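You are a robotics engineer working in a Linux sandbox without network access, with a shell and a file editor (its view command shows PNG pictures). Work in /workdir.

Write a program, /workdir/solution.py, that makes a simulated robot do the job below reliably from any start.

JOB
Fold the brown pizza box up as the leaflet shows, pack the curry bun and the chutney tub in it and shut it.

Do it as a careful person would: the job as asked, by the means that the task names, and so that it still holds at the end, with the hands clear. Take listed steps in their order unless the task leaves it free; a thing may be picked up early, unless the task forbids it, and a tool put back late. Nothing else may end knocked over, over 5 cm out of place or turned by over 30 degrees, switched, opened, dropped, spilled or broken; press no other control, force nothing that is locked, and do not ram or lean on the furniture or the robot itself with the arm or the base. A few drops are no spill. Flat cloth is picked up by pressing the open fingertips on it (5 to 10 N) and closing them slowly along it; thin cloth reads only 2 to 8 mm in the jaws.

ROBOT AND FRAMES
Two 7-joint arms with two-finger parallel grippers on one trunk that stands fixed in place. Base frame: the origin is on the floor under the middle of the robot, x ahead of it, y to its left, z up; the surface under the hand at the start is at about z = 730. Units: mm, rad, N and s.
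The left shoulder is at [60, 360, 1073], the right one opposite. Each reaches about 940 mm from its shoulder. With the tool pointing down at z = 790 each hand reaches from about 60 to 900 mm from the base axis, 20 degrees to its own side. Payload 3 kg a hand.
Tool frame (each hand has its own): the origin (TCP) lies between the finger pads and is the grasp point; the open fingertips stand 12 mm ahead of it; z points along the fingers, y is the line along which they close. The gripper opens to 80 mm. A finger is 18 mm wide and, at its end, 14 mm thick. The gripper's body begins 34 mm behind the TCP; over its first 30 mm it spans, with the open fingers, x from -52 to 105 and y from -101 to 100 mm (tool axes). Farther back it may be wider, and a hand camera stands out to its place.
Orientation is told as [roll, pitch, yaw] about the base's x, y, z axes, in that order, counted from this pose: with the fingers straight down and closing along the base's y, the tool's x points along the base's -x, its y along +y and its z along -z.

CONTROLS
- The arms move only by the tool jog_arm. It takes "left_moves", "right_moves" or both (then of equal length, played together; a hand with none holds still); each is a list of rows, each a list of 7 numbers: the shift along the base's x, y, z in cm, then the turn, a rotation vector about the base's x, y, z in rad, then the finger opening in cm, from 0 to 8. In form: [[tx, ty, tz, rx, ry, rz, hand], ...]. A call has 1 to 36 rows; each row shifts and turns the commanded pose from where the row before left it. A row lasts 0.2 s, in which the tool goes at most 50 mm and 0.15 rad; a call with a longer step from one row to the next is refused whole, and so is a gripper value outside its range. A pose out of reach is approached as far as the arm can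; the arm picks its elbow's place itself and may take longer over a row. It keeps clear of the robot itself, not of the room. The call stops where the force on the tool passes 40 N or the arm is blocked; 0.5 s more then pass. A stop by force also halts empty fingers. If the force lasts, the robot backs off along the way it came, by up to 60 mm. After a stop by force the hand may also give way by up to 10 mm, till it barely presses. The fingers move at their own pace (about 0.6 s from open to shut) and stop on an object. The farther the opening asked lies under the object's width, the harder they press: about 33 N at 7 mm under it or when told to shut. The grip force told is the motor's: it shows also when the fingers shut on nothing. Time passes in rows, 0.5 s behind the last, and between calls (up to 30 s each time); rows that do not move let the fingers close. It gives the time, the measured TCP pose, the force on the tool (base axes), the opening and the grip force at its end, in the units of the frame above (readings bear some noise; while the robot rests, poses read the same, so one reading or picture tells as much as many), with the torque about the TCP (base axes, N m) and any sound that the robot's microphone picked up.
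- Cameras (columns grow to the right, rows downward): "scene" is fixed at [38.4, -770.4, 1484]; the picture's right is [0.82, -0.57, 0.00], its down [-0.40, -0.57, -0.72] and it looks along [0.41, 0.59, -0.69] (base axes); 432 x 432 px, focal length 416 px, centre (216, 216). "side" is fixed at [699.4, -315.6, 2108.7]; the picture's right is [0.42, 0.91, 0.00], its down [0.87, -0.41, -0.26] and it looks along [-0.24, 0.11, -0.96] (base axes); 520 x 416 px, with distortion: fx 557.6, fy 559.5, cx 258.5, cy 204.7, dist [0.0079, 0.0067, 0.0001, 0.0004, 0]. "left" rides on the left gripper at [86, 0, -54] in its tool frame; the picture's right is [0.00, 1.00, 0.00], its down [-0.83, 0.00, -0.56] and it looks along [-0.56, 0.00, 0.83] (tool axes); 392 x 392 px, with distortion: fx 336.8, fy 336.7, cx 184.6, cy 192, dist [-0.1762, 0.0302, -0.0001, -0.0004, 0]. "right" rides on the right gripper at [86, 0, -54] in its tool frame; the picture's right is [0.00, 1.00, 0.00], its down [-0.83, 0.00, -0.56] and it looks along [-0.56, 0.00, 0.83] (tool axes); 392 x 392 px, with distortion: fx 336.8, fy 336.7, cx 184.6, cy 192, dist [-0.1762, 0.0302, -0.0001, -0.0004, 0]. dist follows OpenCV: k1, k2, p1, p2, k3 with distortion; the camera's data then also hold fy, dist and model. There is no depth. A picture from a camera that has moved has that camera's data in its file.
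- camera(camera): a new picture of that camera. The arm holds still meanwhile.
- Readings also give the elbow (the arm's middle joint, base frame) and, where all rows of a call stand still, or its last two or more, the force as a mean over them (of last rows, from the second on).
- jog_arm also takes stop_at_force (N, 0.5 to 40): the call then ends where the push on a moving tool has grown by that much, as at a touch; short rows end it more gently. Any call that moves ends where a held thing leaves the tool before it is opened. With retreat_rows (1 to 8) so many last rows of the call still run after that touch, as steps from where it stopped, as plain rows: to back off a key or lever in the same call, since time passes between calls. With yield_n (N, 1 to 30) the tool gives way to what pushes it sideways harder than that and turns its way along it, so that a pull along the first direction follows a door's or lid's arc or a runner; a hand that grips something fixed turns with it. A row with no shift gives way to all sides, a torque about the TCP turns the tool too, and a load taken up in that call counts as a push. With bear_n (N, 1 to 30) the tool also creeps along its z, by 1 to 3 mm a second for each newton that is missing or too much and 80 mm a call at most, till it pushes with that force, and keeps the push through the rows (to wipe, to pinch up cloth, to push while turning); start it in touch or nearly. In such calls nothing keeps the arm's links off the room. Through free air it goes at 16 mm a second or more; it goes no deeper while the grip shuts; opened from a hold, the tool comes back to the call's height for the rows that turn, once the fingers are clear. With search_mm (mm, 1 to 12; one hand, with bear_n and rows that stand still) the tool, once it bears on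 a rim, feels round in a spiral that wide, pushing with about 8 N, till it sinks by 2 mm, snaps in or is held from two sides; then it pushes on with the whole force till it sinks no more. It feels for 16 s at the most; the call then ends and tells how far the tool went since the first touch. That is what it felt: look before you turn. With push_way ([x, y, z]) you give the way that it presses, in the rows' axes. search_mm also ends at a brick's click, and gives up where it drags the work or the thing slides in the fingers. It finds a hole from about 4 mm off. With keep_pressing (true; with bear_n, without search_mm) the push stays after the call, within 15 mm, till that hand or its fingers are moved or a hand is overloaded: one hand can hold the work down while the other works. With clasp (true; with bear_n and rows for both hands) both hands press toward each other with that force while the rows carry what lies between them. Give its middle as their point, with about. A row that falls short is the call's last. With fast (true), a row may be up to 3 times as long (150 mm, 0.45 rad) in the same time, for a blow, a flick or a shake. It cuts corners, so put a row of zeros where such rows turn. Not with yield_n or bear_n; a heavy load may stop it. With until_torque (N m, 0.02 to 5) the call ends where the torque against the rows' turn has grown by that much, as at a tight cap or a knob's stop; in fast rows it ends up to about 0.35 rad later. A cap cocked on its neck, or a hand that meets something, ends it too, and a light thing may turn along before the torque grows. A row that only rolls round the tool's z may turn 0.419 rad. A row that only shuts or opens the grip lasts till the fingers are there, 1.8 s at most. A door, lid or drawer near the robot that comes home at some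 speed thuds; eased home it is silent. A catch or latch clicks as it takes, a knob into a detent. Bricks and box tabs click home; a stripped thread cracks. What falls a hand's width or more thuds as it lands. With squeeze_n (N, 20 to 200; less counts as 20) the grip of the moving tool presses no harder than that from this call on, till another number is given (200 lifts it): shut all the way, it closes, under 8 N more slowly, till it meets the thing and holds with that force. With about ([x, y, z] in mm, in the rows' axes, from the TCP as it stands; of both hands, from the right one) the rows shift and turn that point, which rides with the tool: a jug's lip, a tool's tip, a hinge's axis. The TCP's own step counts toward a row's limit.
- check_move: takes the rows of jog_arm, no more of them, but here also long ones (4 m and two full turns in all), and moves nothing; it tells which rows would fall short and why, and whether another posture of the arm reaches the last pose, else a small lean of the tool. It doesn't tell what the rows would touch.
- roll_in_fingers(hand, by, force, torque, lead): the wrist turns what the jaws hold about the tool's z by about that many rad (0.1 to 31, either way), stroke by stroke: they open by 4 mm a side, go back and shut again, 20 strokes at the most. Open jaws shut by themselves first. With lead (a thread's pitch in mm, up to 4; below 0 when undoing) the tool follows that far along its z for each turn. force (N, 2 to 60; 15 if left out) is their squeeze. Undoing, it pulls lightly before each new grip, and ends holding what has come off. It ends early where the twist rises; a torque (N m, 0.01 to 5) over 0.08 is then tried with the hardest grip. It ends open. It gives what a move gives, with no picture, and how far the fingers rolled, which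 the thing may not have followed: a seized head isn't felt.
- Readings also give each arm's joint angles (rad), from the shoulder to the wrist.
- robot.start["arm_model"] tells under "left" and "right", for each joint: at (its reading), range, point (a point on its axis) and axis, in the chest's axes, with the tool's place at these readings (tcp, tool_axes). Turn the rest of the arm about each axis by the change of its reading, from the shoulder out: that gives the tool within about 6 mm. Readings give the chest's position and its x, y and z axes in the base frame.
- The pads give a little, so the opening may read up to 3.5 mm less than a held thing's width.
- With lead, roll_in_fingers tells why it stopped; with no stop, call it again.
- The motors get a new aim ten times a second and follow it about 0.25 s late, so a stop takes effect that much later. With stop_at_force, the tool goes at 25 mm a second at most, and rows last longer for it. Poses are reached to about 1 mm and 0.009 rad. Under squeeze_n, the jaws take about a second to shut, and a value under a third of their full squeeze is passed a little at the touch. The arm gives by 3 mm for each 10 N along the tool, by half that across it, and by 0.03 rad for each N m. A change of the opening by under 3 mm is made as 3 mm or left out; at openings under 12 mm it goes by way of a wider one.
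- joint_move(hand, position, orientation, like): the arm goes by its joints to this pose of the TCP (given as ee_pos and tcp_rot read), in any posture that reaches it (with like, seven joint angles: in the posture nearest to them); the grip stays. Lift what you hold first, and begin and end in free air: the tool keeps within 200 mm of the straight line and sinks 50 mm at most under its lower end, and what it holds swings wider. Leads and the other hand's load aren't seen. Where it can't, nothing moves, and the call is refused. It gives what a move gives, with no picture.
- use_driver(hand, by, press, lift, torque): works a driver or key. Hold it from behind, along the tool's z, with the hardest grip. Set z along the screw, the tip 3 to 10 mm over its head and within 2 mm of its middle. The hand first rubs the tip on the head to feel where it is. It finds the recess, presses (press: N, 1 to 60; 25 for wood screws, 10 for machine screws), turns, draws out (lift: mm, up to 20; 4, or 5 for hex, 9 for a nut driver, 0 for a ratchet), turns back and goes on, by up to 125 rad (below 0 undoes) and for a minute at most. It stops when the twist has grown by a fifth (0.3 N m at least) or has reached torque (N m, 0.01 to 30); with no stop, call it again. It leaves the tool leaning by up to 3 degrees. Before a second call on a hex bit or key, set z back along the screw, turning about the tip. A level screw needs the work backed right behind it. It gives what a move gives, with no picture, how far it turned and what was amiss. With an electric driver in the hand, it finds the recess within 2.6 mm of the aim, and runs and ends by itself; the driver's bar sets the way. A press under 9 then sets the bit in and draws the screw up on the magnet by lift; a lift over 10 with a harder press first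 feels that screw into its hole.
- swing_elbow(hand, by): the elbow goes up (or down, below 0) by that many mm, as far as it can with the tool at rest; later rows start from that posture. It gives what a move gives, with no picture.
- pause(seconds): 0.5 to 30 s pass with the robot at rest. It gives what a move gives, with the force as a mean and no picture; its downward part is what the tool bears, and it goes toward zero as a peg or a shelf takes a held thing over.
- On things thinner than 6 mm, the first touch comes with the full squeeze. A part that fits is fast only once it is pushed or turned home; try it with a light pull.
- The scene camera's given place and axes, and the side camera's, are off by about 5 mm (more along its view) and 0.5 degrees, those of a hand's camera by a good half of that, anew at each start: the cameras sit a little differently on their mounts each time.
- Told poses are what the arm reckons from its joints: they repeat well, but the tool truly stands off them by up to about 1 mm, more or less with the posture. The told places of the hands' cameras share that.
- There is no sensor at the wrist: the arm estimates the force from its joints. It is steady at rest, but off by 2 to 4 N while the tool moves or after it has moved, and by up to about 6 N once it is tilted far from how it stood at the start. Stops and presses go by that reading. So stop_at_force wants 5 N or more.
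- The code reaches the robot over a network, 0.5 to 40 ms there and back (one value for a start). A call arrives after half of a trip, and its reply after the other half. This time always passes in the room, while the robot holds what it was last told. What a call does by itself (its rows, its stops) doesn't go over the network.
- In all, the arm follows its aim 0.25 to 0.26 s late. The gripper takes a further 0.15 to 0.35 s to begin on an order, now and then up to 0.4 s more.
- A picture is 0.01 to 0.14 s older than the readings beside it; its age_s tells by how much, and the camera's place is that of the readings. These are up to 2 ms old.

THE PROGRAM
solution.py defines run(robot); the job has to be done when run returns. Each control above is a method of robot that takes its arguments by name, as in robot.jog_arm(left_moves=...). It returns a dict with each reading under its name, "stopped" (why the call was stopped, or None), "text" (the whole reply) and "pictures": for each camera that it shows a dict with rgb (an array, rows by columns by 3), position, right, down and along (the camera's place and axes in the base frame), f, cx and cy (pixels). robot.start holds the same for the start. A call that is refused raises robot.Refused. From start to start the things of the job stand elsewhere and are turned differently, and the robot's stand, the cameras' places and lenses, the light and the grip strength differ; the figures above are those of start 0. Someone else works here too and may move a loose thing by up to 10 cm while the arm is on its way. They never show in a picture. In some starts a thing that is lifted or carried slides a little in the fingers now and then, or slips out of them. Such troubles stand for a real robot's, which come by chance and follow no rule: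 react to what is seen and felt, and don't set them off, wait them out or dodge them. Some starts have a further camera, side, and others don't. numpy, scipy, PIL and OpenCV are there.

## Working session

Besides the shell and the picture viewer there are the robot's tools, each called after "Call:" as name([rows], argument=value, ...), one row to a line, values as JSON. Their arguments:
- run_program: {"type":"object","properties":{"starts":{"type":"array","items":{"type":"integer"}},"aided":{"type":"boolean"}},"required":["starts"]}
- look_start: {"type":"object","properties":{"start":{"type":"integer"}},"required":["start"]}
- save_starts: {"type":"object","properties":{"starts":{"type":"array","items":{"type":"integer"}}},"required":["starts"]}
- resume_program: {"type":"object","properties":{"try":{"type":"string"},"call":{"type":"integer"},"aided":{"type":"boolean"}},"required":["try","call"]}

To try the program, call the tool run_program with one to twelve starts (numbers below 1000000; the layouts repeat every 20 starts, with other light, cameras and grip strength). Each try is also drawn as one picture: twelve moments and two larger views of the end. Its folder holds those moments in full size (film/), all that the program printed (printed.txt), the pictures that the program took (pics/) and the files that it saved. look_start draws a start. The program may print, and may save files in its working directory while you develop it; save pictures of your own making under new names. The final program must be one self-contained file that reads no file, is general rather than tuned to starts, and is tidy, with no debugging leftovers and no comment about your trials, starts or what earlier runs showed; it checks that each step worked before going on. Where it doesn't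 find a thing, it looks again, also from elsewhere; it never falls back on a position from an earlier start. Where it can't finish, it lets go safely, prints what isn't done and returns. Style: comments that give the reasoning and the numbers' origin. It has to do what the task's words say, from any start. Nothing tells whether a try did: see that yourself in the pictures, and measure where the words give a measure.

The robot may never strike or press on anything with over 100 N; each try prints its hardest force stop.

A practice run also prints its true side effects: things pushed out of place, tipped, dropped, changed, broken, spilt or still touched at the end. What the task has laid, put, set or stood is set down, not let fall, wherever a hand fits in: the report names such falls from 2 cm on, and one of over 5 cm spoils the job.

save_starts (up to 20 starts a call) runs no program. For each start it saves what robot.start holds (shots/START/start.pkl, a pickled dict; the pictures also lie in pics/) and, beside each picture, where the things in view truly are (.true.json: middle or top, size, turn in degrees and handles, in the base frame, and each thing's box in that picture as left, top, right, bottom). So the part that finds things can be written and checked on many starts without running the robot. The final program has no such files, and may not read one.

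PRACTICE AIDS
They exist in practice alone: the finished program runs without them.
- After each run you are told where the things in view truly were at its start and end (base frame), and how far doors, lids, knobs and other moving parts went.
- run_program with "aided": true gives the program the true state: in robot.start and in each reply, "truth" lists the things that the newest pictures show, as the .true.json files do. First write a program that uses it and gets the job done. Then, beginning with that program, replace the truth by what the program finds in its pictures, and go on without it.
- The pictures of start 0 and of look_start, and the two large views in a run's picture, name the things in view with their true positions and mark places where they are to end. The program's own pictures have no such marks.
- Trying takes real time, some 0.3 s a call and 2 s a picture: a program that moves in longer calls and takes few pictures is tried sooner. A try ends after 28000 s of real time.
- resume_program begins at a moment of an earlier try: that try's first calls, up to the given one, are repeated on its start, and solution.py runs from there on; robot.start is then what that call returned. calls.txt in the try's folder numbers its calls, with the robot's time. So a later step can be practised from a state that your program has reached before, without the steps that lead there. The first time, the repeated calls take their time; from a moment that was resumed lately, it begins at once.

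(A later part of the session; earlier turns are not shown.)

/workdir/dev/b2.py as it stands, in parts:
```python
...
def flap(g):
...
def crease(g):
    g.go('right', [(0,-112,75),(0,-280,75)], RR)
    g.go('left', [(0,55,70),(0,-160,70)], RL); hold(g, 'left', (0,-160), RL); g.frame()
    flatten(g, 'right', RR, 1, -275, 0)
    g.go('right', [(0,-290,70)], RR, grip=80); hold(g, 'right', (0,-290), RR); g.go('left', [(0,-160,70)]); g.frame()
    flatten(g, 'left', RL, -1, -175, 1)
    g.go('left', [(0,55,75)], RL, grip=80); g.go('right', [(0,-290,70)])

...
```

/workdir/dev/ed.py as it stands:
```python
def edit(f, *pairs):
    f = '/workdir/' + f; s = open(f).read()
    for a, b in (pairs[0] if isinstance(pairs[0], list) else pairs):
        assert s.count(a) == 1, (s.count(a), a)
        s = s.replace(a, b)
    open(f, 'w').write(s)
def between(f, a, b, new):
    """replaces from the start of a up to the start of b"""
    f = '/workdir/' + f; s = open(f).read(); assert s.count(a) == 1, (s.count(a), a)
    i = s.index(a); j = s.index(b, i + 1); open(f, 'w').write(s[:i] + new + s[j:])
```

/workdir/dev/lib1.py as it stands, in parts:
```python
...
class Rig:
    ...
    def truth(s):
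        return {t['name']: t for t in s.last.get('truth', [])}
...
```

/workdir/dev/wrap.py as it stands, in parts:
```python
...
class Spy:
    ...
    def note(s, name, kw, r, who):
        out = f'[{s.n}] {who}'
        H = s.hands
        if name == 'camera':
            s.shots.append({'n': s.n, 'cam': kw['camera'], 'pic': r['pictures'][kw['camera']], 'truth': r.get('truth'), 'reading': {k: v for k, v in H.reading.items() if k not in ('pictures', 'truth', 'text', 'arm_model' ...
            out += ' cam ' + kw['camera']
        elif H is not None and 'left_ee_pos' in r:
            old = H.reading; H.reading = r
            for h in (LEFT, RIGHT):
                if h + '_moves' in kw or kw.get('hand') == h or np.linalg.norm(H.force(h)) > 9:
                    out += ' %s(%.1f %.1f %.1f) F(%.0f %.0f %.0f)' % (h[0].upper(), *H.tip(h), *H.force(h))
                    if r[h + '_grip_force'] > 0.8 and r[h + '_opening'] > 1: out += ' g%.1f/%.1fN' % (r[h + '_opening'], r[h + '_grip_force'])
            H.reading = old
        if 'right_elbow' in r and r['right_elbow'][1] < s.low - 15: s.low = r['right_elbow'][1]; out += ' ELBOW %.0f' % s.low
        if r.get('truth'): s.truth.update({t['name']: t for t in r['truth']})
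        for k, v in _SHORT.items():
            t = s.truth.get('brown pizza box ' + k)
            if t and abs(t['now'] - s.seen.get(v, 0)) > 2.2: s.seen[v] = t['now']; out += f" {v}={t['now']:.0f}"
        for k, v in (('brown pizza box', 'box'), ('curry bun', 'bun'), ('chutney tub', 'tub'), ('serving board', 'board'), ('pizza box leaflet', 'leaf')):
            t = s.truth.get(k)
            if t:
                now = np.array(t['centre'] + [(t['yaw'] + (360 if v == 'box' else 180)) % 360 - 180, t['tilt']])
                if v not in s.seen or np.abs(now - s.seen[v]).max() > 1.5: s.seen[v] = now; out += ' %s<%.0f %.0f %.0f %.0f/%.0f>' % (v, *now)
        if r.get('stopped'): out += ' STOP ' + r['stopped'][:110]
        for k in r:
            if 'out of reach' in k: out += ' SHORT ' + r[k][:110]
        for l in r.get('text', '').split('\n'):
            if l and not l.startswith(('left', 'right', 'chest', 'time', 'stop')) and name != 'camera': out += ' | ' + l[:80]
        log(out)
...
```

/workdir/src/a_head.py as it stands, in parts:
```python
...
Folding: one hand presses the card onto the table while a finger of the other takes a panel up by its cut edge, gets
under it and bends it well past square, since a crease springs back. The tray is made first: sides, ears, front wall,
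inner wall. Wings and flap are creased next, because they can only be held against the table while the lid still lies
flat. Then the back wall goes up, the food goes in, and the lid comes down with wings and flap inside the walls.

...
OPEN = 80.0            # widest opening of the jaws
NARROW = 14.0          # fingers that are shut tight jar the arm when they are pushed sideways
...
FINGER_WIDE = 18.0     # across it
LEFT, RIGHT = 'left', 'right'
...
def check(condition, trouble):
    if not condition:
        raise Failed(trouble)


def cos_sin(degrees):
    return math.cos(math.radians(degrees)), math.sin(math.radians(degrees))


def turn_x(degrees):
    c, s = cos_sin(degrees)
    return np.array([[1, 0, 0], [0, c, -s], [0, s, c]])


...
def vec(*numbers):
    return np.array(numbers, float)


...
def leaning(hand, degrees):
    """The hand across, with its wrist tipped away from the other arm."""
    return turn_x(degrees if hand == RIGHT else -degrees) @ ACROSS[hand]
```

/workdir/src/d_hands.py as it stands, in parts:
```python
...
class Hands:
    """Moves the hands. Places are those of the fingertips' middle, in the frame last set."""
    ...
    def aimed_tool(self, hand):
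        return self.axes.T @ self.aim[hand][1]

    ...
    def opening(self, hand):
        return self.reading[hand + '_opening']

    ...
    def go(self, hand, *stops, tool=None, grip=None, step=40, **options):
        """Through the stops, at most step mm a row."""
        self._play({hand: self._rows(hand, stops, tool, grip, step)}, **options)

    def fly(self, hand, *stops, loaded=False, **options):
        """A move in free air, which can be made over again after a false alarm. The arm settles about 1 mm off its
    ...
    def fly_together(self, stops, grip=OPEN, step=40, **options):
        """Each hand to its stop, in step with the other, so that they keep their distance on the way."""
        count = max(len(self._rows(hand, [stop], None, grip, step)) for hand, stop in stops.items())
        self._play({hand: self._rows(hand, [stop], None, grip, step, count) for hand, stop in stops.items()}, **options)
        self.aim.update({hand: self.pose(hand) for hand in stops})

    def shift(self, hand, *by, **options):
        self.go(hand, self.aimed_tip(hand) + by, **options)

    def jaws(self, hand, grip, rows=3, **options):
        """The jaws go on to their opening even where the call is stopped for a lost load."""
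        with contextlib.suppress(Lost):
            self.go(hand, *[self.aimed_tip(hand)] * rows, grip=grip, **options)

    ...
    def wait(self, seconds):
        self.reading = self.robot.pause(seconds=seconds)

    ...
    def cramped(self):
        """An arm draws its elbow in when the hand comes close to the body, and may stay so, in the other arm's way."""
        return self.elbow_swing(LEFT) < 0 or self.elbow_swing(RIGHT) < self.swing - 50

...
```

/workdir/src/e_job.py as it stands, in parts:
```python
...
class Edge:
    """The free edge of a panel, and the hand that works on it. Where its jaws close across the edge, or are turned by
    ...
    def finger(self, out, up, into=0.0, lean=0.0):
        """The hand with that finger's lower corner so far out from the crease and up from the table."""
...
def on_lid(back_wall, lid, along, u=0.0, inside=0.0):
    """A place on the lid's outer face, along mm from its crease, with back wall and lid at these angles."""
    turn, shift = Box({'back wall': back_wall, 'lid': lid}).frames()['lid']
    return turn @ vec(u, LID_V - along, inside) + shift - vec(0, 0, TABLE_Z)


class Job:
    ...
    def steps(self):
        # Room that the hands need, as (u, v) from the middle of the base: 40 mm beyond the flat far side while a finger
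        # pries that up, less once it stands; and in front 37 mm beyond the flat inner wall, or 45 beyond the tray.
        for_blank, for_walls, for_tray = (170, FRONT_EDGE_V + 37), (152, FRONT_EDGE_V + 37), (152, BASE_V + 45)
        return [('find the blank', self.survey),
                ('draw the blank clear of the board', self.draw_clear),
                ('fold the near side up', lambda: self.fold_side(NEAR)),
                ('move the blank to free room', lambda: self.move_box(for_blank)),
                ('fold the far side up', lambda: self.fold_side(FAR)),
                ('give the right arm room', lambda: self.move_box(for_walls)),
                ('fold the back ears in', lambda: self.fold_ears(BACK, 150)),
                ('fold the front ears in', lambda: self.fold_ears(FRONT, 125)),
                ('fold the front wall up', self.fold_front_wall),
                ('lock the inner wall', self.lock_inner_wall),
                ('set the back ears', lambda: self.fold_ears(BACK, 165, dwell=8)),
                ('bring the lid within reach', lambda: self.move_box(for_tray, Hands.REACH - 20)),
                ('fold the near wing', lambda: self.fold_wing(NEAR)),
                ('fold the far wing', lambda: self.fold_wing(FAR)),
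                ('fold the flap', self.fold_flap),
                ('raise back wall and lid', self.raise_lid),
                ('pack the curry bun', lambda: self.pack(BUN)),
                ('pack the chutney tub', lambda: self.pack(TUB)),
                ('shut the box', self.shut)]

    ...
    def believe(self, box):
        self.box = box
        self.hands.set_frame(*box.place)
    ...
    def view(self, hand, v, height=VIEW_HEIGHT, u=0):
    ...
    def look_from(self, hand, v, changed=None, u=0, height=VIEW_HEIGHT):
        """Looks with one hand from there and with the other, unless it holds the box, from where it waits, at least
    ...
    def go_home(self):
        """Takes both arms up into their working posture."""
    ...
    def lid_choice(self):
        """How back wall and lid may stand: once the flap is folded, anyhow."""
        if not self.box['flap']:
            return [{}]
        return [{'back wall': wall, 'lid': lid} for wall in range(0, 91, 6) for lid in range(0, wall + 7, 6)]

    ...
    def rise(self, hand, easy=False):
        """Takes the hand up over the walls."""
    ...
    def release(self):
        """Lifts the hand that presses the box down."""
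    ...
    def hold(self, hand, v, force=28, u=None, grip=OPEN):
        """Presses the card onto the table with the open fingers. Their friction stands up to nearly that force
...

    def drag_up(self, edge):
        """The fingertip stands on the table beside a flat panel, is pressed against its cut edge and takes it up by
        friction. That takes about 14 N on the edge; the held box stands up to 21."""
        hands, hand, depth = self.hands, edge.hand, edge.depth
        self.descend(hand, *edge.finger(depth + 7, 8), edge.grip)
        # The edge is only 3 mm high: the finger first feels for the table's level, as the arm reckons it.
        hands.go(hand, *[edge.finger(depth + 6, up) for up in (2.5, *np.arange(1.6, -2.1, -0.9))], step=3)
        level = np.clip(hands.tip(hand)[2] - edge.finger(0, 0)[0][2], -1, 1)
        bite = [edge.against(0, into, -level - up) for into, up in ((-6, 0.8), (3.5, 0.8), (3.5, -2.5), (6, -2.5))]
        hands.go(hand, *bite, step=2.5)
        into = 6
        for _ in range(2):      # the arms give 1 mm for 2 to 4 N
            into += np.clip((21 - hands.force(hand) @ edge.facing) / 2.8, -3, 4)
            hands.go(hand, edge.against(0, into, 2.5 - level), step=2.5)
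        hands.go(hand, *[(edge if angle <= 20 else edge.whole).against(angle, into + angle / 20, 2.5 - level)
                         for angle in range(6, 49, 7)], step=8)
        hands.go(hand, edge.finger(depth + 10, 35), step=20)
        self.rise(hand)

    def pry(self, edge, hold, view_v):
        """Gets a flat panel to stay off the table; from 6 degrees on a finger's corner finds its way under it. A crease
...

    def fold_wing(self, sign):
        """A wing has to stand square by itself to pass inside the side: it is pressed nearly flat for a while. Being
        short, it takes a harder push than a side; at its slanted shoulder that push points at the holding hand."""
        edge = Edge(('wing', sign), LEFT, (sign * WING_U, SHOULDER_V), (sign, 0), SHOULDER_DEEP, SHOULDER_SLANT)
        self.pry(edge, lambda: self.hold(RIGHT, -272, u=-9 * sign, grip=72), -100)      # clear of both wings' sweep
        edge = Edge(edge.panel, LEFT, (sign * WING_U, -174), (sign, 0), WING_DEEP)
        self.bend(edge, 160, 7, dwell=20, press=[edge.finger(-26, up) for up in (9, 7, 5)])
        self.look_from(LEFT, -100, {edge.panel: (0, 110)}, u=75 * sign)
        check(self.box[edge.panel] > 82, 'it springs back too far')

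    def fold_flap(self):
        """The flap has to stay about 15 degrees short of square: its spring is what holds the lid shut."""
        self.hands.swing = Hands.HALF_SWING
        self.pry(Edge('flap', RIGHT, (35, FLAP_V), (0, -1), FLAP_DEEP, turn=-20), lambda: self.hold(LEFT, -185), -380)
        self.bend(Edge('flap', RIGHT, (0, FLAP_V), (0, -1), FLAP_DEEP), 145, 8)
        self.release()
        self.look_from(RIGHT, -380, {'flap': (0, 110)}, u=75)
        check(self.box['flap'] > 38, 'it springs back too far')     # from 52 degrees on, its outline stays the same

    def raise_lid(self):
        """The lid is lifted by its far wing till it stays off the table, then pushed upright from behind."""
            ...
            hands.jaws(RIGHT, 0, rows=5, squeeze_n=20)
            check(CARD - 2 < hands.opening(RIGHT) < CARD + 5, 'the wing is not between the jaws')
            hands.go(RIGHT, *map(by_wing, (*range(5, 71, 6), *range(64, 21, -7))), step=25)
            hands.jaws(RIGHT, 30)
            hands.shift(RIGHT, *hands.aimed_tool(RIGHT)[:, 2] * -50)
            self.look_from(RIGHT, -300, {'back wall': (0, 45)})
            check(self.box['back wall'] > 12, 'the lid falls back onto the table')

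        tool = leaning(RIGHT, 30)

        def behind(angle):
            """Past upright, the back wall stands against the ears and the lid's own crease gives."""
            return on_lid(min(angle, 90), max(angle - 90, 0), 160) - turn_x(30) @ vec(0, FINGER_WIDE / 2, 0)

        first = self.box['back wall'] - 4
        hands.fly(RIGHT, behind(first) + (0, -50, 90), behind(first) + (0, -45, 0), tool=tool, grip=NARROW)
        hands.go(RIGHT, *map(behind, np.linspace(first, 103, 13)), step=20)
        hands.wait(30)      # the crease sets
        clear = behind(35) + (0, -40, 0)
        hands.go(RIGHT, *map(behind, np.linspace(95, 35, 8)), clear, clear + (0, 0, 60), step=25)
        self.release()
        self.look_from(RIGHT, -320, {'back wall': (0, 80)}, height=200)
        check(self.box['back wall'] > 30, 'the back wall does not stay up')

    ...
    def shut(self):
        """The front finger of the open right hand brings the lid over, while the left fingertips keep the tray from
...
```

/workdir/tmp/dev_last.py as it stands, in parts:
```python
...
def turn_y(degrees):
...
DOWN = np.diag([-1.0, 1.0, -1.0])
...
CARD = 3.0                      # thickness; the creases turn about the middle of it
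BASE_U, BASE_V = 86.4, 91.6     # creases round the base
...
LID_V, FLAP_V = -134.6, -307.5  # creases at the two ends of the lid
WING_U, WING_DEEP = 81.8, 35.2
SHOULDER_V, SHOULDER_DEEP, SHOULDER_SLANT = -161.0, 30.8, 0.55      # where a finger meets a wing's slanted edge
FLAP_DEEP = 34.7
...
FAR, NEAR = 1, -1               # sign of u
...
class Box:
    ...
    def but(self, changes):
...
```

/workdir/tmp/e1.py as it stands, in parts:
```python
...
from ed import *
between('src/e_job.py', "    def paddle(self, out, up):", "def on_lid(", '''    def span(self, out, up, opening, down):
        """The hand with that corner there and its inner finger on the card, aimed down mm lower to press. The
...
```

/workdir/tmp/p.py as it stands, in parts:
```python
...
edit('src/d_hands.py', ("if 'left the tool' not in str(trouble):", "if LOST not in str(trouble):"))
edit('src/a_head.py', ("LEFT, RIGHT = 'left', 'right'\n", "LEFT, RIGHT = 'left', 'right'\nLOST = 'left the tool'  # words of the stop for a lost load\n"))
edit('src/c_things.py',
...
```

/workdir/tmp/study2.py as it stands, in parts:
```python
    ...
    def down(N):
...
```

```bash
cd /workdir && cp -r src tmp/src_bak11 && cat > tmp/e2.py <<'E'
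import sys; sys.path.insert(0, 'dev')
from ed import *
edit('src/e_job.py', [
("""                ('fold the near wing', lambda""", """                ('fold the back wall up', self.fold_back_wall),
                ('lay the lid back on the table', self.lay_lid_back),
                ('fold the near wing', lambda"""),
("('raise back wall and lid', self.raise_lid)", "('raise the lid again', self.raise_lid)"),
('"""How back wall and lid may stand: once the flap is folded, anyhow."""', '"""How back wall and lid may stand: once the flap is pried up, anyhow."""'),
("""    def fold_wing(self, sign):
""", '''    def pry_flap(self):
        self.hands.swing = Hands.HALF_SWING
        self.pry(Edge('flap', RIGHT, (35, FLAP_V), (0, -1), FLAP_DEEP, turn=-20), lambda: self.hold(LEFT, -185), -380)

    def fold_back_wall(self):
        """A finger under the flap's edge takes the whole lid up, till the back wall stands against the ears. On that
        long lever the back wall's crease gives before the others do."""
        hands = self.hands
        if self.box['back wall'] < 6:
            self.pry_flap()
        hands.swing = Hands.LEAST_SWING
        self.hold(LEFT, 55, force=20)
        edge, first = LID_V - FLAP_V + FLAP_DEEP * cos_sin(self.box['flap'])[0], self.box['back wall']

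        def under(angle, into=None):
            """The finger's corner that far in from the edge. It rises as it goes in, or the edge would jam on it."""
            into = np.interp(angle - first, (0, 3, 30), (3, 10, 15)) if into is None else into
            lean = min(angle / 2, 30)
            corner = on_lid(min(angle, 90), max(angle - 90, 0), edge - into, inside=2.5)
            return corner - turn_x(lean) @ vec(0, FINGER_WIDE / 2, 0), leaning(RIGHT, lean)

        tip, tool = under(first, -10)
        hands.fly(RIGHT, tip + (0, -first, 60), tip + (0, 0, 6), tool=tool, grip=NARROW, step=30)
        hands.go(RIGHT, under(first, -5), *map(under, first + vec(0, 1.5, 3, 6)), step=5)
        hands.go(RIGHT, *map(under, (*np.linspace(first + 10, 100, 14), *range(92, 49, -7))), under(40, -25), step=25)
        self.look_from(RIGHT, -300, {'back wall': (0, 80)}, height=230)
        check(self.box['back wall'] > 20, 'it does not stay up')

    def lay_lid_back(self):
        """Wings and flap need the table under the lid to be creased. Kept flat for a while, the lid stays down."""
        hands = self.hands
        self.hold(LEFT, 55, force=20)

        def on_top(angle, gap=0):
            """The hand leans with the lid by half, which keeps its camera off the flap."""
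            return on_lid(angle, 0, 160, inside=CARD + gap), leaning(RIGHT, -angle / 2)

        first = self.box['back wall'] + 4
        hands.fly(RIGHT, on_top(first, 80), on_top(first, 10), grip=OPEN)
        hands.go(RIGHT, *map(on_top, np.linspace(first, 0, 9)), step=15)
        hands.wait(25)
        self.rise(RIGHT)
        self.look_from(RIGHT, -380, {'back wall': (0, 48), 'flap': (0, 40)})
        check(self.box['back wall'] < 6, 'it springs up again')
        self.believe(self.box.but({'back wall': 0, 'lid': 0}))

    def fold_wing(self, sign):
'''),
("""        edge = Edge(('wing', sign), LEFT, (sign * WING_U, SHOULDER_V)""", """        self.hands.swing = Hands.FULL_SWING
        edge = Edge(('wing', sign), LEFT, (sign * WING_U, SHOULDER_V)"""),
("""holds the lid shut.\"\"\"
        self.hands.swing = Hands.HALF_SWING
        self.pry(Edge('flap', RIGHT, (35, FLAP_V), (0, -1), FLAP_DEEP, turn=-20), lambda: self.hold(LEFT, -185), -380)
""", """holds the lid shut.\"\"\"
        self.pry_flap()
"""),
])
edit('src/a_head.py', [("""The tray is made first: sides, ears, front wall,
inner wall. Wings and flap are creased next, because they can only be held against the table while the lid still lies
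flat. Then the back wall goes up, the food goes in, and the lid comes down with wings and flap inside the walls.""",
"""The order is the leaflet's: sides, ears, front
wall, inner wall, back wall, wings and flap. For the last two the lid is laid back on the table, which backs their
creases. Then it is raised again, the food goes in, and the lid comes down with wings and flap inside the walls.""")])
E
python3 tmp/e2.py && ./mk run=096_start61 after=bring tries=2; awk 'length>120' src/*.py
```

```text
resume 096_start61 call 217
```

Call:
resume_program(try="096_start61", call=217, aided=true)

```text
start 61: the program ran to its end; ended at 502 s after 74 calls; force stops 0; side effects: none; picture: runs/111_start61/film.png
truly, at the start (base frame, mm): brown pizza box middle [466.0, -11.0, 731.0], turned 147.0 degrees; curry bun middle [594.0, 299.0, 757.0], turned -68.0 degrees; brown pizza box inside top [465.0, -12.0, 733.0], turned 147.0 degrees; chutney tub middle [492.0, 258.0, 756.0], turned -68.0 degrees; brown pizza box left side middle [557.0, -70.0, 731.0], turned to 0.0 degrees (shut 90.0, open 0.0); brown pizza box left back ear middle [496.0, -164.0, 731.0], turned to 0.0 degrees (shut 90.0, open 0.0); pizza box leaflet middle [742.0, -170.0, 863.0], turned -90.0 degrees; brown pizza box left front ear middle [619.0, 27.0, 731.0], turned to -0.0 degrees (shut 90.0, open 0.0); brown pizza box back wall middle [405.0, -106.0, 731.0], turned to -0.0 degrees (shut 90.0, open 0.0); brown pizza box front wall middle [528.0, 84.0, 731.0], turned to -0.0 degrees (shut 90.0, open 0.0); brown pizza box wall top middle [541.0, 105.0, 731.0], turned to -0.0 degrees (shut 90.0, open 0.0); brown pizza box inner wall middle [554.0, 126.0, 731.0], turned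 to 0.0 degrees (shut 90.0, open 0.0); brown pizza box left lid wing middle [427.0, -253.0, 731.0], turned to 0.0 degrees (shut 90.0, open 0.0); brown pizza box right side middle [375.0, 48.0, 731.0], turned to 0.0 degrees (shut 90.0, open 0.0); brown pizza box lid middle [346.0, -197.0, 731.0], turned to -0.0 degrees (shut 90.0, open 0.0); brown pizza box right back ear middle [314.0, -47.0, 731.0], turned to 0.0 degrees (shut 90.0, open 0.0)
truly, at the end (base frame, mm): brown pizza box middle [447.0, -37.0, 731.0], turned -179.0 degrees; curry bun middle [594.0, 299.0, 757.0], turned -68.0 degrees; brown pizza box inside top [447.0, -38.0, 733.0], turned -179.0 degrees; chutney tub middle [492.0, 258.0, 756.0], turned -68.0 degrees; brown pizza box wall top middle [445.0, 52.0, 775.0], turned to 81.7 degrees (shut 90.0, open 0.0); brown pizza box front wall middle [445.0, 55.0, 753.0], turned to 89.4 degrees (shut 90.0, open 0.0); brown pizza box inner wall middle [445.0, 48.0, 754.0], turned to 97.3 degrees (shut 90.0, open 0.0); brown pizza box left front ear middle [505.0, 53.0, 754.0], turned to 89.5 degrees (shut 90.0, open 0.0); brown pizza box right front ear middle [385.0, 51.0, 754.0], turned to 89.5 degrees (shut 90.0, open 0.0); brown pizza box lid flap middle [454.0, -350.0, 794.0], turned to 21.9 degrees (shut 90.0, open 0.0); brown pizza box left side middle [534.0, -35.0, 753.0], turned to 88.6 degrees (shut 90.0, open 0.0); brown pizza box right side middle [360.0, -38.0, 753.0], turned to 88.6 degrees (shut 90.0, open 0.0); brown pizza box lid middle [452.0, -254.0, 758.0], turned to 13.7 degrees (shut 90.0, open 0.0); serving board middle [557.0, 284.0, 736.0], turned -68.0 degrees; brown pizza box left lid wing middle [550.0, -255.0, 759.0], turned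 to 0.3 degrees (shut 90.0, open 0.0); brown pizza box right lid wing middle [353.0, -259.0, 759.0], turned to 0.2 degrees (shut 90.0, open 0.0)
truly, parts that move: brown pizza box left side turns from 90 (shut) to 0 (open) degrees: 0 at the start, 0 to 115.3 on the way, 88.6 at the end; brown pizza box left back ear turns from 90 (shut) to 0 (open) degrees: 0 at the start, 0 to 162.7 on the way, 96.5 at the end; brown pizza box left front ear turns from 90 (shut) to 0 (open) degrees: -0 at the start, -0 to 126.2 on the way, 89.5 at the end; brown pizza box back wall turns from 90 (shut) to 0 (open) degrees: -0 at the start, -0.3 to 3 on the way, 2.8 at the end; brown pizza box front wall turns from 90 (shut) to 0 (open) degrees: -0 at the start, -0.1 to 97.1 on the way, 89.4 at the end; brown pizza box wall top turns from 90 (shut) to 0 (open) degrees: -0 at the start, -0 to 97.6 on the way, 81.7 at the end; brown pizza box inner wall turns from 90 (shut) to 0 (open) degrees: 0 at the start, -1.2 to 108.6 on the way, 97.3 at the end; brown pizza box left lid wing turns from 90 (shut) to 0 (open) degrees: 0 at the start, 0 to 0.3 on the way, 0.3 at the end
Could not fold the back wall up: it does not stay up
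Could not fold the back wall up: it does not stay up
Not done: fold the back wall up; lay the lid back on the table; fold the near wing; fold the far wing; fold the flap; raise the lid again; pack the curry bun; pack the chutney tub; shut the box
```

```bash
cd /workdir && cp tmp/final_v2.py solution.py; awk '/== fold the near wing/{f=1} !f{print} f&&/^==|!!|fit|STOP|bw=|lid=|ELBOW/{print}' runs/111_start61/log.txt | cut -c1-200
```

```text
== fold the back wall up t=392 elbows [array([ 143.,  114., 1271.]), array([ 210., -520., 1315.])]
[218] release L(-1.2 66.6 10.4) F(1 0 0)
[219] rise L(-1.5 67.0 74.1) F(1 -1 0)
[220] go_home L(443.6 28.4 199.9) F(2 -0 0) R(448.1 -165.1 200.1) F(0 0 0)
[221] limit_swing R(447.4 -164.3 200.1) F(1 1 0)
[222] go_home L(457.3 45.4 200.8) F(-0 -1 1) R(463.4 -267.7 200.4) F(-1 1 -0)
[223] limit_swing R(463.7 -268.0 200.2) F(-0 1 0)
[224] go_home L(470.7 60.2 199.7) F(1 -1 1) R(480.7 -369.9 199.8) F(1 1 -0) ELBOW -557
[225] limit_swing R(480.5 -369.7 199.7) F(2 1 -1)
[226] take_posture L(470.2 59.4 199.8) F(1 1 1)
[227] take_posture L(470.4 59.8 199.9) F(2 1 0)
[228] take_posture R(480.4 -370.1 200.3) F(0 1 -0) ELBOW -591
[229] limit_swing R(480.3 -369.5 200.1) F(0 1 -0)
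[230] look_from L(-0.0 -183.5 91.2) F(2 1 1) R(0.5 -375.3 169.7) F(0 0 0)
[231] picture cam left
[232] picture cam right
    fit 0.93 0.3s err(-0.2 -0.7 0.3) Lbe 104/97 Rbe 117/99
[233] hold L(-0.3 -185.5 12.0) F(1 -1 -1)
[234] hold L(0.2 -185.6 2.7) F(-0 1 5)
[235] press L(0.7 -185.9 2.5) F(-3 5 17)
[236] press L(0.8 -186.0 2.5) F(-5 8 26)
[237] press L(0.7 -186.1 2.4) F(-5 8 26)
[238] press L(0.9 -186.3 2.4) F(-5 8 27)
[239] descend L(1.3 -186.9 2.4) F(-4 7 27) R(-6.0 -344.0 10.2) F(1 1 0)
[240] drag_up L(1.3 -186.9 2.4) F(-4 6 26) R(-5.4 -342.7 2.6) F(-1 -0 4)
[241] drag_up L(1.4 -186.8 2.4) F(-4 8 27) R(-5.4 -337.3 2.5) F(-1 -15 6)
[242] drag_up L(1.5 -186.5 2.4) F(-4 9 27) R(-4.9 -336.8 2.4) F(0 -18 5)
[243] drag_up L(1.6 -186.4 2.4) F(-4 9 27) R(-4.6 -336.5 2.4) F(-0 -18 5)
[244] drag_up L(2.0 -186.2 2.3) F(-5 9 26) R(-5.6 -318.2 24.4) F(1 1 1) fl=14
[245] drag_up L(2.1 -186.3 2.3) F(-5 9 26) R(-5.8 -346.4 37.3) F(1 1 2)
[246] rise L(2.1 -186.4 2.3) F(-4 7 25) R(-5.9 -347.2 75.3) F(0 0 -0)
[247] look_from L(2.3 -186.7 2.3) F(-3 9 26) R(0.0 -379.4 170.2) F(0 2 1)
[248] picture cam right
    fit 0.99 0.2s err(0.5 0.7 0.4) Lbe 104/97 Rbe 117/98 fl 13/14
[249] release L(-1.2 -185.0 2.8) F(3 -1 4)
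[250] rise L(-2.1 -185.4 74.1) F(0 2 -0)
[251] look_from L(-0.1 54.6 90.1) F(3 0 1) R(-0.2 -301.0 169.9) F(1 2 0)
[252] limit_swing R(0.1 -300.9 169.4) F(0 1 1)
[253] picture cam left
[254] picture cam right
    fit 0.93 0.3s err(1.0 1.3 0.3) Lbe 105/97 Rbe 118/98
[255] hold L(0.4 55.4 11.4) F(0 0 2)
[256] hold L(0.2 55.1 2.8) F(-0 2 4)
[257] press L(0.3 55.0 2.6) F(-3 6 19)
[258] fold_back_wall L(0.5 53.7 2.7) F(-0 3 19) R(0.2 -360.0 8.9) F(-1 1 2)
[259] fold_back_wall L(1.0 54.9 2.6) F(1 5 19) R(-0.0 -340.2 27.1) F(-1 -4 0) lid=2 fl=46
[260] fold_back_wall L(1.2 54.4 2.6) F(1 4 18) R(-0.4 -201.1 208.3) F(-1 1 0) bw=3 lid=12 fl=22
[261] fold_back_wall L(1.1 54.1 2.7) F(1 3 17) R(-0.8 -310.0 175.6) F(-0 1 0)
[262] look_from L(1.1 54.0 2.7) F(1 3 18) R(-0.4 -300.0 229.9) F(-1 1 -0)
[263] picture cam right
    fit 0.82 0.4s err(0.3 1.1 0.4) Lbe 105/97 Rbe 118/98 bw 12/3 lid 0/12
!! fold the back wall up Failed('it does not stay up')
[264] open_up L(-0.3 55.3 2.8) F(3 -1 0)
[265] lift L(-0.5 55.8 59.9) F(0 1 -1) R(-0.9 -299.8 229.6) F(-1 1 -0)
[266] lift L(0.3 155.6 119.9) F(2 -0 -0) R(-0.4 -299.6 229.7) F(-0 1 -0)
[267] go_home L(442.8 119.5 200.0) F(0 0 -1) R(453.5 -335.8 199.6) F(0 1 1)
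[268] go_home L(457.4 90.0 200.4) F(-1 -0 0) R(467.4 -352.8 199.8) F(-0 2 1)
[269] go_home L(470.2 60.0 199.5) F(1 1 1) R(480.3 -370.1 200.0) F(-1 2 0)
[270] take_posture L(469.6 59.6 199.5) F(0 1 -0)
[271] take_posture R(480.3 -369.4 200.4) F(-1 2 1)
[272] take_posture R(480.4 -369.9 199.9) F(0 2 1)
[273] limit_swing R(480.1 -369.4 200.1) F(-0 1 1)
[274] find_again L(0.2 149.7 240.2) F(1 -0 -0) R(-0.2 -230.9 240.2) F(2 1 -1)
[275] picture cam left
[276] picture cam right
    fit 0.85 0.4s err(0.6 1.8 0.4) Lbe 105/97 Rbe 118/98 bw 12/3 lid 0/12
[277] look_from L(-0.0 55.5 90.6) F(0 -1 0) R(-0.3 -299.2 169.6) F(1 2 -1)
[278] picture cam left
[279] picture cam right
    fit 0.72 0.4s err(0.4 1.0 0.3) Lbe 105/97 Rbe 118/98 bw 13/3 lid 0/12
[280] hold L(-0.2 54.8 11.7) F(1 -0 0)
[281] hold L(0.6 54.9 2.8) F(2 1 4)
[282] press L(0.6 54.8 2.7) F(1 3 16)
[283] press L(0.6 54.7 2.6) F(0 4 21)
[284] fold_back_wall L(0.7 54.7 2.6) F(0 3 21) R(-0.2 -351.9 65.1) F(1 1 0)
[285] fold_back_wall L(0.7 54.6 2.6) F(-0 5 23) R(0.0 -325.3 78.0) F(0 -3 0) lid=19 fl=30
[286] fold_back_wall L(1.0 54.2 2.6) F(-0 2 21) R(-0.1 -308.0 174.7) F(-0 1 1) lid=14 fl=22
[287] look_from L(1.0 54.2 2.6) F(-0 2 21) R(0.2 -300.9 230.1) F(-0 1 0)
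[288] picture cam right
    fit 0.82 0.4s err(-0.0 1.5 0.4) Lbe 105/96 Rbe 119/98 bw 13/3 lid 0/14
!! fold the back wall up Failed('it does not stay up')
[289] open_up L(1.3 55.2 3.0) F(2 -0 1)
[290] lift L(1.4 55.7 60.0) F(1 -1 0) R(0.6 -301.2 229.8) F(-0 1 0)
[291] lift L(1.7 155.5 119.2) F(1 1 -1) R(0.6 -300.7 229.8) F(0 1 0)
real time 225 s
```

```bash
cd /workdir && cp tmp/src_bak11/e_job.py src/e_job.py && cat > tmp/e2.py <<'E'
import sys; sys.path.insert(0, 'dev')
from ed import *
edit('src/e_job.py', [
("""                ('fold the near wing', lambda""", """                ('fold the back wall up', self.fold_back_wall),
                ('lay the lid back on the table', self.lay_lid_back),
                ('fold the near wing', lambda"""),
("('raise back wall and lid', self.raise_lid)", "('raise the lid again', self.raise_lid)"),
('''"""How back wall and lid may stand: once the flap is folded, anyhow."""
        if not self.box['flap']:''', '''"""How back wall and lid may stand: once the tray is made, anyhow."""
        if not self.box['inner wall']:'''),
('''    def drag_up(self, edge):
        """The fingertip stands on the table beside a flat panel, is pressed against its cut edge and takes it up by
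        friction. That takes about 14 N on the edge; the held box stands up to 21."""
''', '''    def bite(self, edge):
        """The fingertip stands on the table beside a flat panel and is pressed 6 mm into its cut edge. Gives the
        table's level."""
'''),
('''        hands.go(hand, *bite, step=2.5)
        into = 6
''', '''        hands.go(hand, *bite, step=2.5)
        return level

    def drag_up(self, edge):
        """Takes a flat panel up by friction. That takes about 14 N on its edge; the held box stands up to 21."""
        hands, hand, depth = self.hands, edge.hand, edge.depth
        level, into = self.bite(edge), 6
'''),
("""    def fold_wing(self, sign):
""", '''    def fold_back_wall(self):
        """A pad on the far wing's edge takes the flat lid up till it stays off the table; on that long lever a light
        push is enough. Lifted by the flap, it would give at its own crease."""
        hands = self.hands
        hands.swing = Hands.LEAST_SWING
        self.hold(LEFT, 55)
        if self.box['back wall'] < 8:       # too low for a finger to get behind it
            edge = Edge(('wing', FAR), RIGHT, (WING_U, -272), (FAR, 0), WING_DEEP)
            level = self.bite(edge)
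            tip, tool = edge.finger(WING_DEEP, level)
            from_edge = tip - vec(WING_U + WING_DEEP, -272, 0)

            def by_edge(angle, into=None):
                """The hand turns along in part, and tips outward, so that its other finger clears the lid."""
                into = 6 + angle / 25 if into is None else into
                turn = turn_x(-angle) @ turn_y(angle / 10) @ turn_x(0.4 * angle)
                return on_lid(angle, 0, LID_V + 272, WING_U + WING_DEEP - into) + turn @ from_edge, turn @ tool

            hands.go(RIGHT, *map(by_edge, (0, 1, 2, 4, 6)), step=4)
            hands.go(RIGHT, *map(by_edge, range(10, 41, 5)), step=15)
            hands.go(RIGHT, *map(by_edge, range(45, 71, 5)), step=15)
            hands.go(RIGHT, *map(by_edge, range(64, 21, -7)), by_edge(22, -8), step=25)
            hands.shift(RIGHT, *hands.aimed_tool(RIGHT)[:, 2] * -50)
            self.look_from(RIGHT, -300, {'back wall': (0, 45)})
            check(self.box['back wall'] > 8, 'the lid falls back onto the table')
        self.push_lid_up(160 + FLAP_DEEP)
        check(self.box['back wall'] > 16, 'it does not stay up')

    def push_lid_up(self, along, dwell=0):
        """Pushes the lid upright from behind, along mm from its crease."""
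        hands, tool = self.hands, leaning(RIGHT, 30)

        def behind(angle):
            """Past upright, the back wall stands against the ears and the lid's own crease gives."""
            return on_lid(min(angle, 90), max(angle - 90, 0), along) - turn_x(30) @ vec(0, FINGER_WIDE / 2, 0)

        first = max(self.box['back wall'] - 4, 6)
        hands.fly(RIGHT, behind(first) + (0, -50, 90), behind(first) + (0, -45, 0), tool=tool, grip=NARROW)
        hands.go(RIGHT, *map(behind, np.linspace(first, 103 if dwell else 98, 13)), step=20)
        if dwell:
            hands.wait(dwell)
        clear = behind(35) + (0, -40, 0)
        hands.go(RIGHT, *map(behind, np.linspace(95, 35, 8)), clear, clear + (0, 0, 60), step=25)
        self.release()
        self.look_from(RIGHT, -320, {'back wall': (0, 80)}, height=200)

    def lay_lid_back(self):
        """Wings and flap need the table under the lid to be creased. Kept flat for a while, the lid stays down."""
        hands = self.hands
        self.hold(LEFT, 55, force=16)

        def on_top(angle, gap=0):
            """The hand leans with the lid by half, which keeps its camera off the flap."""
            return on_lid(angle, 0, 160, inside=CARD + gap), leaning(RIGHT, -angle / 2)

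        first = self.box['back wall'] + 4
        hands.fly(RIGHT, on_top(first, 80), on_top(first, 10), grip=OPEN)
        hands.go(RIGHT, *map(on_top, np.linspace(first, 0, 9)), step=15)
        hands.wait(25)
        self.rise(RIGHT)
        self.look_from(RIGHT, -300, {'back wall': (0, 48)})
        check(self.box['back wall'] < 6, 'it springs up again')
        self.believe(self.box.but({'back wall': 0, 'lid': 0}))

    def fold_wing(self, sign):
'''),
("""        edge = Edge(('wing', sign), LEFT, (sign * WING_U, SHOULDER_V)""", """        self.hands.swing = Hands.FULL_SWING
        edge = Edge(('wing', sign), LEFT, (sign * WING_U, SHOULDER_V)"""),
])
s = open('src/e_job.py').read()
a = s.index("\n        tool = leaning(RIGHT, 30)\n"); b = s.index("        check(self.box['back wall'] > 30")
s = s[:a] + "        self.push_lid_up(160, dwell=30)     # the crease sets\n" + s[b:]
open('src/e_job.py', 'w').write(s)
E
python3 tmp/e2.py && ./mk run=096_start61 after=bring tries=1; awk 'length>120' src/*.py; grep -n "def raise_lid" -A26 src/e_job.py
```

```text
resume 096_start61 call 217
612:    def raise_lid(self):
613-        """The lid is lifted by its far wing till it stays off the table, then pushed upright from behind."""
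614-        hands = self.hands
615-        hands.swing = Hands.LEAST_SWING
616-        self.hold(LEFT, 55, force=16)
617-        if self.box['back wall'] < 12:      # too low for a finger to get behind it
618-            def by_wing(angle):
619-                """The hand turns along with the lid, nearly."""
620-                return on_lid(angle, 0, 127, WING_U, 13.5), leaning(RIGHT, 15 - 0.8 * angle)
621-
622-            tip, tool = by_wing(0)
623-            hands.fly(RIGHT, tip + (0, -13, 50), tool=tool, grip=30)
624-            hands.go(RIGHT, tip, step=15)
625-            hands.jaws(RIGHT, 0, rows=5, squeeze_n=20)
626-            check(CARD - 2 < hands.opening(RIGHT) < CARD + 5, 'the wing is not between the jaws')
627-            hands.go(RIGHT, *map(by_wing, (*range(5, 71, 6), *range(64, 21, -7))), step=25)
628-            hands.jaws(RIGHT, 30)
629-            hands.shift(RIGHT, *hands.aimed_tool(RIGHT)[:, 2] * -50)
630-            self.look_from(RIGHT, -300, {'back wall': (0, 45)})
631-            check(self.box['back wall'] > 12, 'the lid falls back onto the table')
632-        self.push_lid_up(160, dwell=30)     # the crease sets
633-        check(self.box['back wall'] > 30, 'the back wall does not stay up')
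634-
635-    # ---- packing
636-
637-    def search(self, thing):
638-        """Looks where the thing was last seen, then round there, then all over the left hand's part of the table."""
```

Call:
resume_program(try="096_start61", call=217, aided=true)

```text
start 61: the program ran to its end; ended at 431 s after 28 calls; force stops 1, the hardest at 40 N; side effects: none; picture: runs/112_start61/film.png
truly, at the start (base frame, mm): brown pizza box middle [466.0, -11.0, 731.0], turned 147.0 degrees; curry bun middle [594.0, 299.0, 757.0], turned -68.0 degrees; brown pizza box inside top [465.0, -12.0, 733.0], turned 147.0 degrees; chutney tub middle [492.0, 258.0, 756.0], turned -68.0 degrees; brown pizza box left side middle [557.0, -70.0, 731.0], turned to 0.0 degrees (shut 90.0, open 0.0); brown pizza box left back ear middle [496.0, -164.0, 731.0], turned to 0.0 degrees (shut 90.0, open 0.0); pizza box leaflet middle [742.0, -170.0, 863.0], turned -90.0 degrees; brown pizza box left front ear middle [619.0, 27.0, 731.0], turned to -0.0 degrees (shut 90.0, open 0.0); brown pizza box back wall middle [405.0, -106.0, 731.0], turned to -0.0 degrees (shut 90.0, open 0.0); brown pizza box front wall middle [528.0, 84.0, 731.0], turned to -0.0 degrees (shut 90.0, open 0.0); brown pizza box wall top middle [541.0, 105.0, 731.0], turned to -0.0 degrees (shut 90.0, open 0.0); brown pizza box inner wall middle [554.0, 126.0, 731.0], turned to 0.0 degrees (shut 90.0, open 0.0); brown pizza box left lid wing middle [427.0, -253.0, 731.0], turned to 0.0 degrees (shut 90.0, open 0.0); brown pizza box right side middle [375.0, 48.0, 731.0], turned to 0.0 degrees (shut 90.0, open 0.0); brown pizza box lid middle [346.0, -197.0, 731.0], turned to -0.0 degrees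 (shut 90.0, open 0.0); brown pizza box right back ear middle [314.0, -47.0, 731.0], turned to 0.0 degrees (shut 90.0, open 0.0)
truly, at the end (base frame, mm): brown pizza box middle [446.0, -37.0, 731.0], turned -180.0 degrees; curry bun middle [594.0, 299.0, 757.0], turned -68.0 degrees; brown pizza box inside top [446.0, -39.0, 733.0], turned -180.0 degrees; chutney tub middle [492.0, 258.0, 756.0], turned -68.0 degrees; brown pizza box inner wall middle [445.0, 47.0, 754.0], turned to 97.3 degrees (shut 90.0, open 0.0); brown pizza box front wall middle [445.0, 54.0, 753.0], turned to 89.4 degrees (shut 90.0, open 0.0); brown pizza box wall top middle [445.0, 51.0, 775.0], turned to 81.7 degrees (shut 90.0, open 0.0); brown pizza box left side middle [533.0, -37.0, 753.0], turned to 88.6 degrees (shut 90.0, open 0.0); brown pizza box right side middle [358.0, -38.0, 753.0], turned to 88.6 degrees (shut 90.0, open 0.0); brown pizza box left back ear middle [509.0, -122.0, 753.0], turned to 96.6 degrees (shut 90.0, open 0.0); brown pizza box right back ear middle [383.0, -122.0, 753.0], turned to 98.5 degrees (shut 90.0, open 0.0); brown pizza box back wall middle [446.0, -151.0, 732.0], turned to 0.1 degrees (shut 90.0, open 0.0); brown pizza box left lid wing middle [546.0, -261.0, 732.0], turned to 0.7 degrees (shut 90.0, open 0.0); brown pizza box lid middle [447.0, -259.0, 732.0], turned to -0.2 degrees (shut 90.0, open 0.0); pizza box leaflet middle [745.0, -171.0, 863.0], turned -91.0 degrees; brown pizza box right lid wing middle [348.0, -262.0, 732.0], turned to 0.5 degrees (shut 90.0, open 0.0)
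truly, parts that move: brown pizza box left side turns from 90 (shut) to 0 (open) degrees: 0 at the start, 0 to 88.6 on the way, 88.6 at the end; brown pizza box left back ear turns from 90 (shut) to 0 (open) degrees: 0 at the start, 0 to 96.6 on the way, 96.6 at the end; brown pizza box left front ear turns from 90 (shut) to 0 (open) degrees: -0 at the start, -0 to 89.5 on the way, 89.5 at the end; brown pizza box back wall turns from 90 (shut) to 0 (open) degrees: -0 at the start, -0 to 0.4 on the way, 0.1 at the end; brown pizza box front wall turns from 90 (shut) to 0 (open) degrees: -0 at the start, -0 to 89.4 on the way, 89.4 at the end; brown pizza box wall top turns from 90 (shut) to 0 (open) degrees: -0 at the start, -0 to 81.7 on the way, 81.7 at the end; brown pizza box inner wall turns from 90 (shut) to 0 (open) degrees: 0 at the start, 0 to 97.3 on the way, 97.3 at the end; brown pizza box left lid wing turns from 90 (shut) to 0 (open) degrees: 0 at the start, 0 to 0.7 on the way, 0.7 at the end
Could not fold the back wall up: stopped in row 12 (left hand): the force on the tool passed its limit at 40 N (the readings are from after the stop) (hand on the other arm); the commanded pose is now the measured one
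A hand could not draw back: left hand out of reach, approached as far as the arm can: row 1 (row 1: the arm would meet the other arm; short by 19.0 mm and 0.0 rad)
A hand could not draw back: left hand out of reach, approached as far as the arm can: row 1 (row 1: the arm would meet the other arm; short by 19.0 mm and 0.0 rad)
A hand could not draw back: left hand out of reach, approached as far as the arm can: row 1 (row 1: the arm would meet the other arm; short by 18.0 mm and 0.0 rad)
A hand could not draw back: left hand out of reach, approached as far as the arm can: row 1 (row 1: the arm would meet the other arm; short by 18.0 mm and 0.0 rad)
Not done: fold the back wall up; lay the lid back on the table; fold the near wing; fold the far wing; fold the flap; raise the lid again; pack the curry bun; pack the chutney tub; shut the box
```

```bash
cd /workdir && cp tmp/final_v2.py solution.py; awk '/== fold the near wing/{f=1} !f&&!/go_home|limit_sw|take_post|picture/{print} f&&/^==|!!|fit|STOP|bw=|lid=|ELBOW/{print}' runs/112_start61/log.txt | cut -c1-200
```

```text
== fold the back wall up t=392 elbows [array([ 143.,  114., 1271.]), array([ 210., -520., 1315.])]
[218] release L(-1.3 66.6 10.4) F(1 0 0)
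[219] rise L(-1.5 67.1 74.1) F(1 -1 0)
[229] look_from L(-0.2 55.6 89.4) F(1 2 1) R(-0.2 -300.4 169.3) F(1 0 -0)
    fit 0.92 0.4s err(0.1 0.5 0.2) Lbe 105/97 Rbe 117/99
[232] hold L(0.4 54.4 12.9) F(0 0 1)
[233] hold L(0.2 55.1 3.0) F(-1 1 6)
[234] press L(0.2 55.1 2.8) F(-5 6 25)
[235] press L(0.2 55.1 2.8) F(-5 7 28)
[236] descend L(0.4 54.9 2.8) F(-6 8 29) R(83.8 -271.3 10.1) F(1 1 1)
[237] bite L(0.4 54.8 2.8) F(-5 6 27) R(83.6 -272.5 2.6) F(-2 0 7)
[238] bite L(0.5 54.2 2.7) F(-4 6 26) R(73.6 -273.9 2.5) F(6 -2 3)
[239] fold_back_wall L(0.4 53.9 2.7) F(-3 5 26) R(71.9 -272.3 22.4) F(3 -1 0) lid=3
[240] fold_back_wall L(0.4 53.3 2.7) F(-3 5 26) R(70.3 -228.8 121.2) F(2 0 -0) lid=-0
[241] fold_back_wall R(69.2 -148.9 174.9) F(2 1 1) STOP stopped in row 12 (left hand): the force on the tool passed its limit at 40 N (the readings are from after the | the left wrist leant on somethi
!! fold the back wall up Failed('stopped in row 12 (left hand): the force on the tool passed its limit at 40 N (the readings are from after the stop) (hand on the other arm); the commanded pose is now
[242] lift L(0.5 53.4 2.9) F(1 -0 2) R(69.0 -149.0 174.8) F(2 1 1) SHORT row 1 (row 1: the arm would meet the other arm; short by 19.0 mm and 0.0 rad) | the left wrist leant on something, up to 4 N
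[243] lift L(0.5 53.4 2.9) F(1 -1 2) R(69.0 -149.0 174.8) F(2 1 1) SHORT row 1 (row 1: the arm would meet the other arm; short by 19.0 mm and 0.0 rad) | the left wrist leant on something, up to 5 N
[244] lift L(1.6 54.3 3.3) F(2 -1 -2) R(68.9 -155.8 174.2) F(2 1 1) SHORT row 1 (row 1: the arm would meet the other arm; short by 18.0 mm and 0.0 rad) | the right forearm leant on something, up to 6 
[245] lift L(0.8 54.9 4.3) F(2 0 0) R(68.9 -160.6 174.2) F(3 1 1) SHORT row 1 (row 1: the arm would meet the other arm; short by 18.0 mm and 0.0 rad)
real time 64 s
```

```bash
cd /workdir && cp tmp/src_bak11/e_job.py src/e_job.py && cat > tmp/e2.py <<'E'
import sys; sys.path.insert(0, 'dev')
from ed import *
edit('src/e_job.py', [
("""                ('fold the near wing', lambda""", """                ('fold the back wall up', self.fold_back_wall),
                ('lay the lid back on the table', self.lay_lid_back),
                ('fold the near wing', lambda"""),
("('raise back wall and lid', self.raise_lid)", "('raise the lid again', lambda: self.fold_back_wall(dwell=30))"),
('''"""How back wall and lid may stand: once the flap is folded, anyhow."""
        if not self.box['flap']:''', '''"""How back wall and lid may stand: once the tray is made, anyhow."""
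        if not self.box['inner wall']:'''),
("""    def fold_wing(self, sign):
""", '''    def fold_back_wall(self, dwell=0):
        """The flat lid offers no hold, and lifted by its end it would give at its own crease. So the tray is tipped up
        by its front wall, till it stands on the back wall. Set down again, it takes the lid up with it."""
        hands, hinge, wall = self.hands, vec(0, -BASE_V, CARD / 2), vec(0, 88, 14)

        def tipped(angle):
            return hinge + turn_x(angle) @ (wall - hinge), turn_x(angle) @ DOWN

        hands.swing = Hands.LEAST_SWING
        self.release()
        if hands.cramped():
            self.go_home()
        self.look_from(RIGHT, -130, height=200)
        hands.fly_together({LEFT: self.view(LEFT, 300), RIGHT: (wall + (0, 0, 60), DOWN)})
        hands.fly(RIGHT, wall + (0, 0, 45), grip=40)
        hands.go(RIGHT, wall, step=10)
        hands.jaws(RIGHT, 0, rows=5, squeeze_n=35)
        check(2 * CARD < hands.opening(RIGHT) < 5 * CARD, 'the front wall is not between the jaws')
        hands.go(RIGHT, *map(tipped, range(6, 31, 6)), step=15)
        hands.go(RIGHT, *map(tipped, range(36, 61, 6)), step=15)
        hands.go(RIGHT, *map(tipped, range(66, 91, 6)), step=15)
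        if dwell:
            hands.wait(dwell)
        hands.go(RIGHT, *map(tipped, range(84, 5, -6)), step=20)
        hands.go(RIGHT, tipped(0), step=5)
        hands.jaws(RIGHT, 40)
        hands.go(RIGHT, wall + (0, 0, 45), step=15)
        hands.fly(RIGHT, self.view(RIGHT, 0, 200))
        self.look_from(RIGHT, -320, {'back wall': (0, 80)}, height=200)
        check(self.box['back wall'] > 20, 'it does not stay up')

    def lay_lid_back(self):
        """Wings and flap need the table under the lid to be creased. Kept flat for a while, the lid stays down."""
        hands = self.hands
        self.hold(LEFT, 55, force=16)

        def on_top(angle, gap=0):
            """The hand leans with the lid by half, which keeps its camera off the flap."""
            return on_lid(angle, 0, 160, inside=CARD + gap), leaning(RIGHT, -angle / 2)

        first = self.box['back wall'] + 4
        hands.fly(RIGHT, on_top(first, 80), on_top(first, 10), grip=OPEN)
        hands.go(RIGHT, *map(on_top, np.linspace(first, 0, 9)), step=15)
        hands.wait(25)
        self.rise(RIGHT)
        self.look_from(RIGHT, -300, {'back wall': (0, 48)})
        check(self.box['back wall'] < 6, 'it springs up again')
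        self.believe(self.box.but({'back wall': 0, 'lid': 0}))

    def fold_wing(self, sign):
'''),
("""        edge = Edge(('wing', sign), LEFT, (sign * WING_U, SHOULDER_V)""", """        self.hands.swing = Hands.FULL_SWING
        edge = Edge(('wing', sign), LEFT, (sign * WING_U, SHOULDER_V)"""),
])
s = open('src/e_job.py').read()
a = s.index("    def raise_lid(self):"); b = s.index("    # ---- packing")
open('src/e_job.py', 'w').write(s[:a] + s[b:])
s = open('dev/wrap.py').read()
if 'ELB(' not in s:
    s = s.replace("        if r.get('truth'): s.truth.update", "        if who == 'fold_back_wall' and 'right_elbow' in r: out += ' ELB(%.0f %.0f %.0f) q%s' % (*r['right_elbow'], np.round(r['right_joint angles'], 1).tolist())\n        if r.get('truth'): s.truth.update")
    open('dev/wrap.py', 'w').write(s)
E
python3 tmp/e2.py && ./mk run=096_start61 after=bring tries=1; awk 'length>120' src/*.py
```

```text
resume 096_start61 call 217
```

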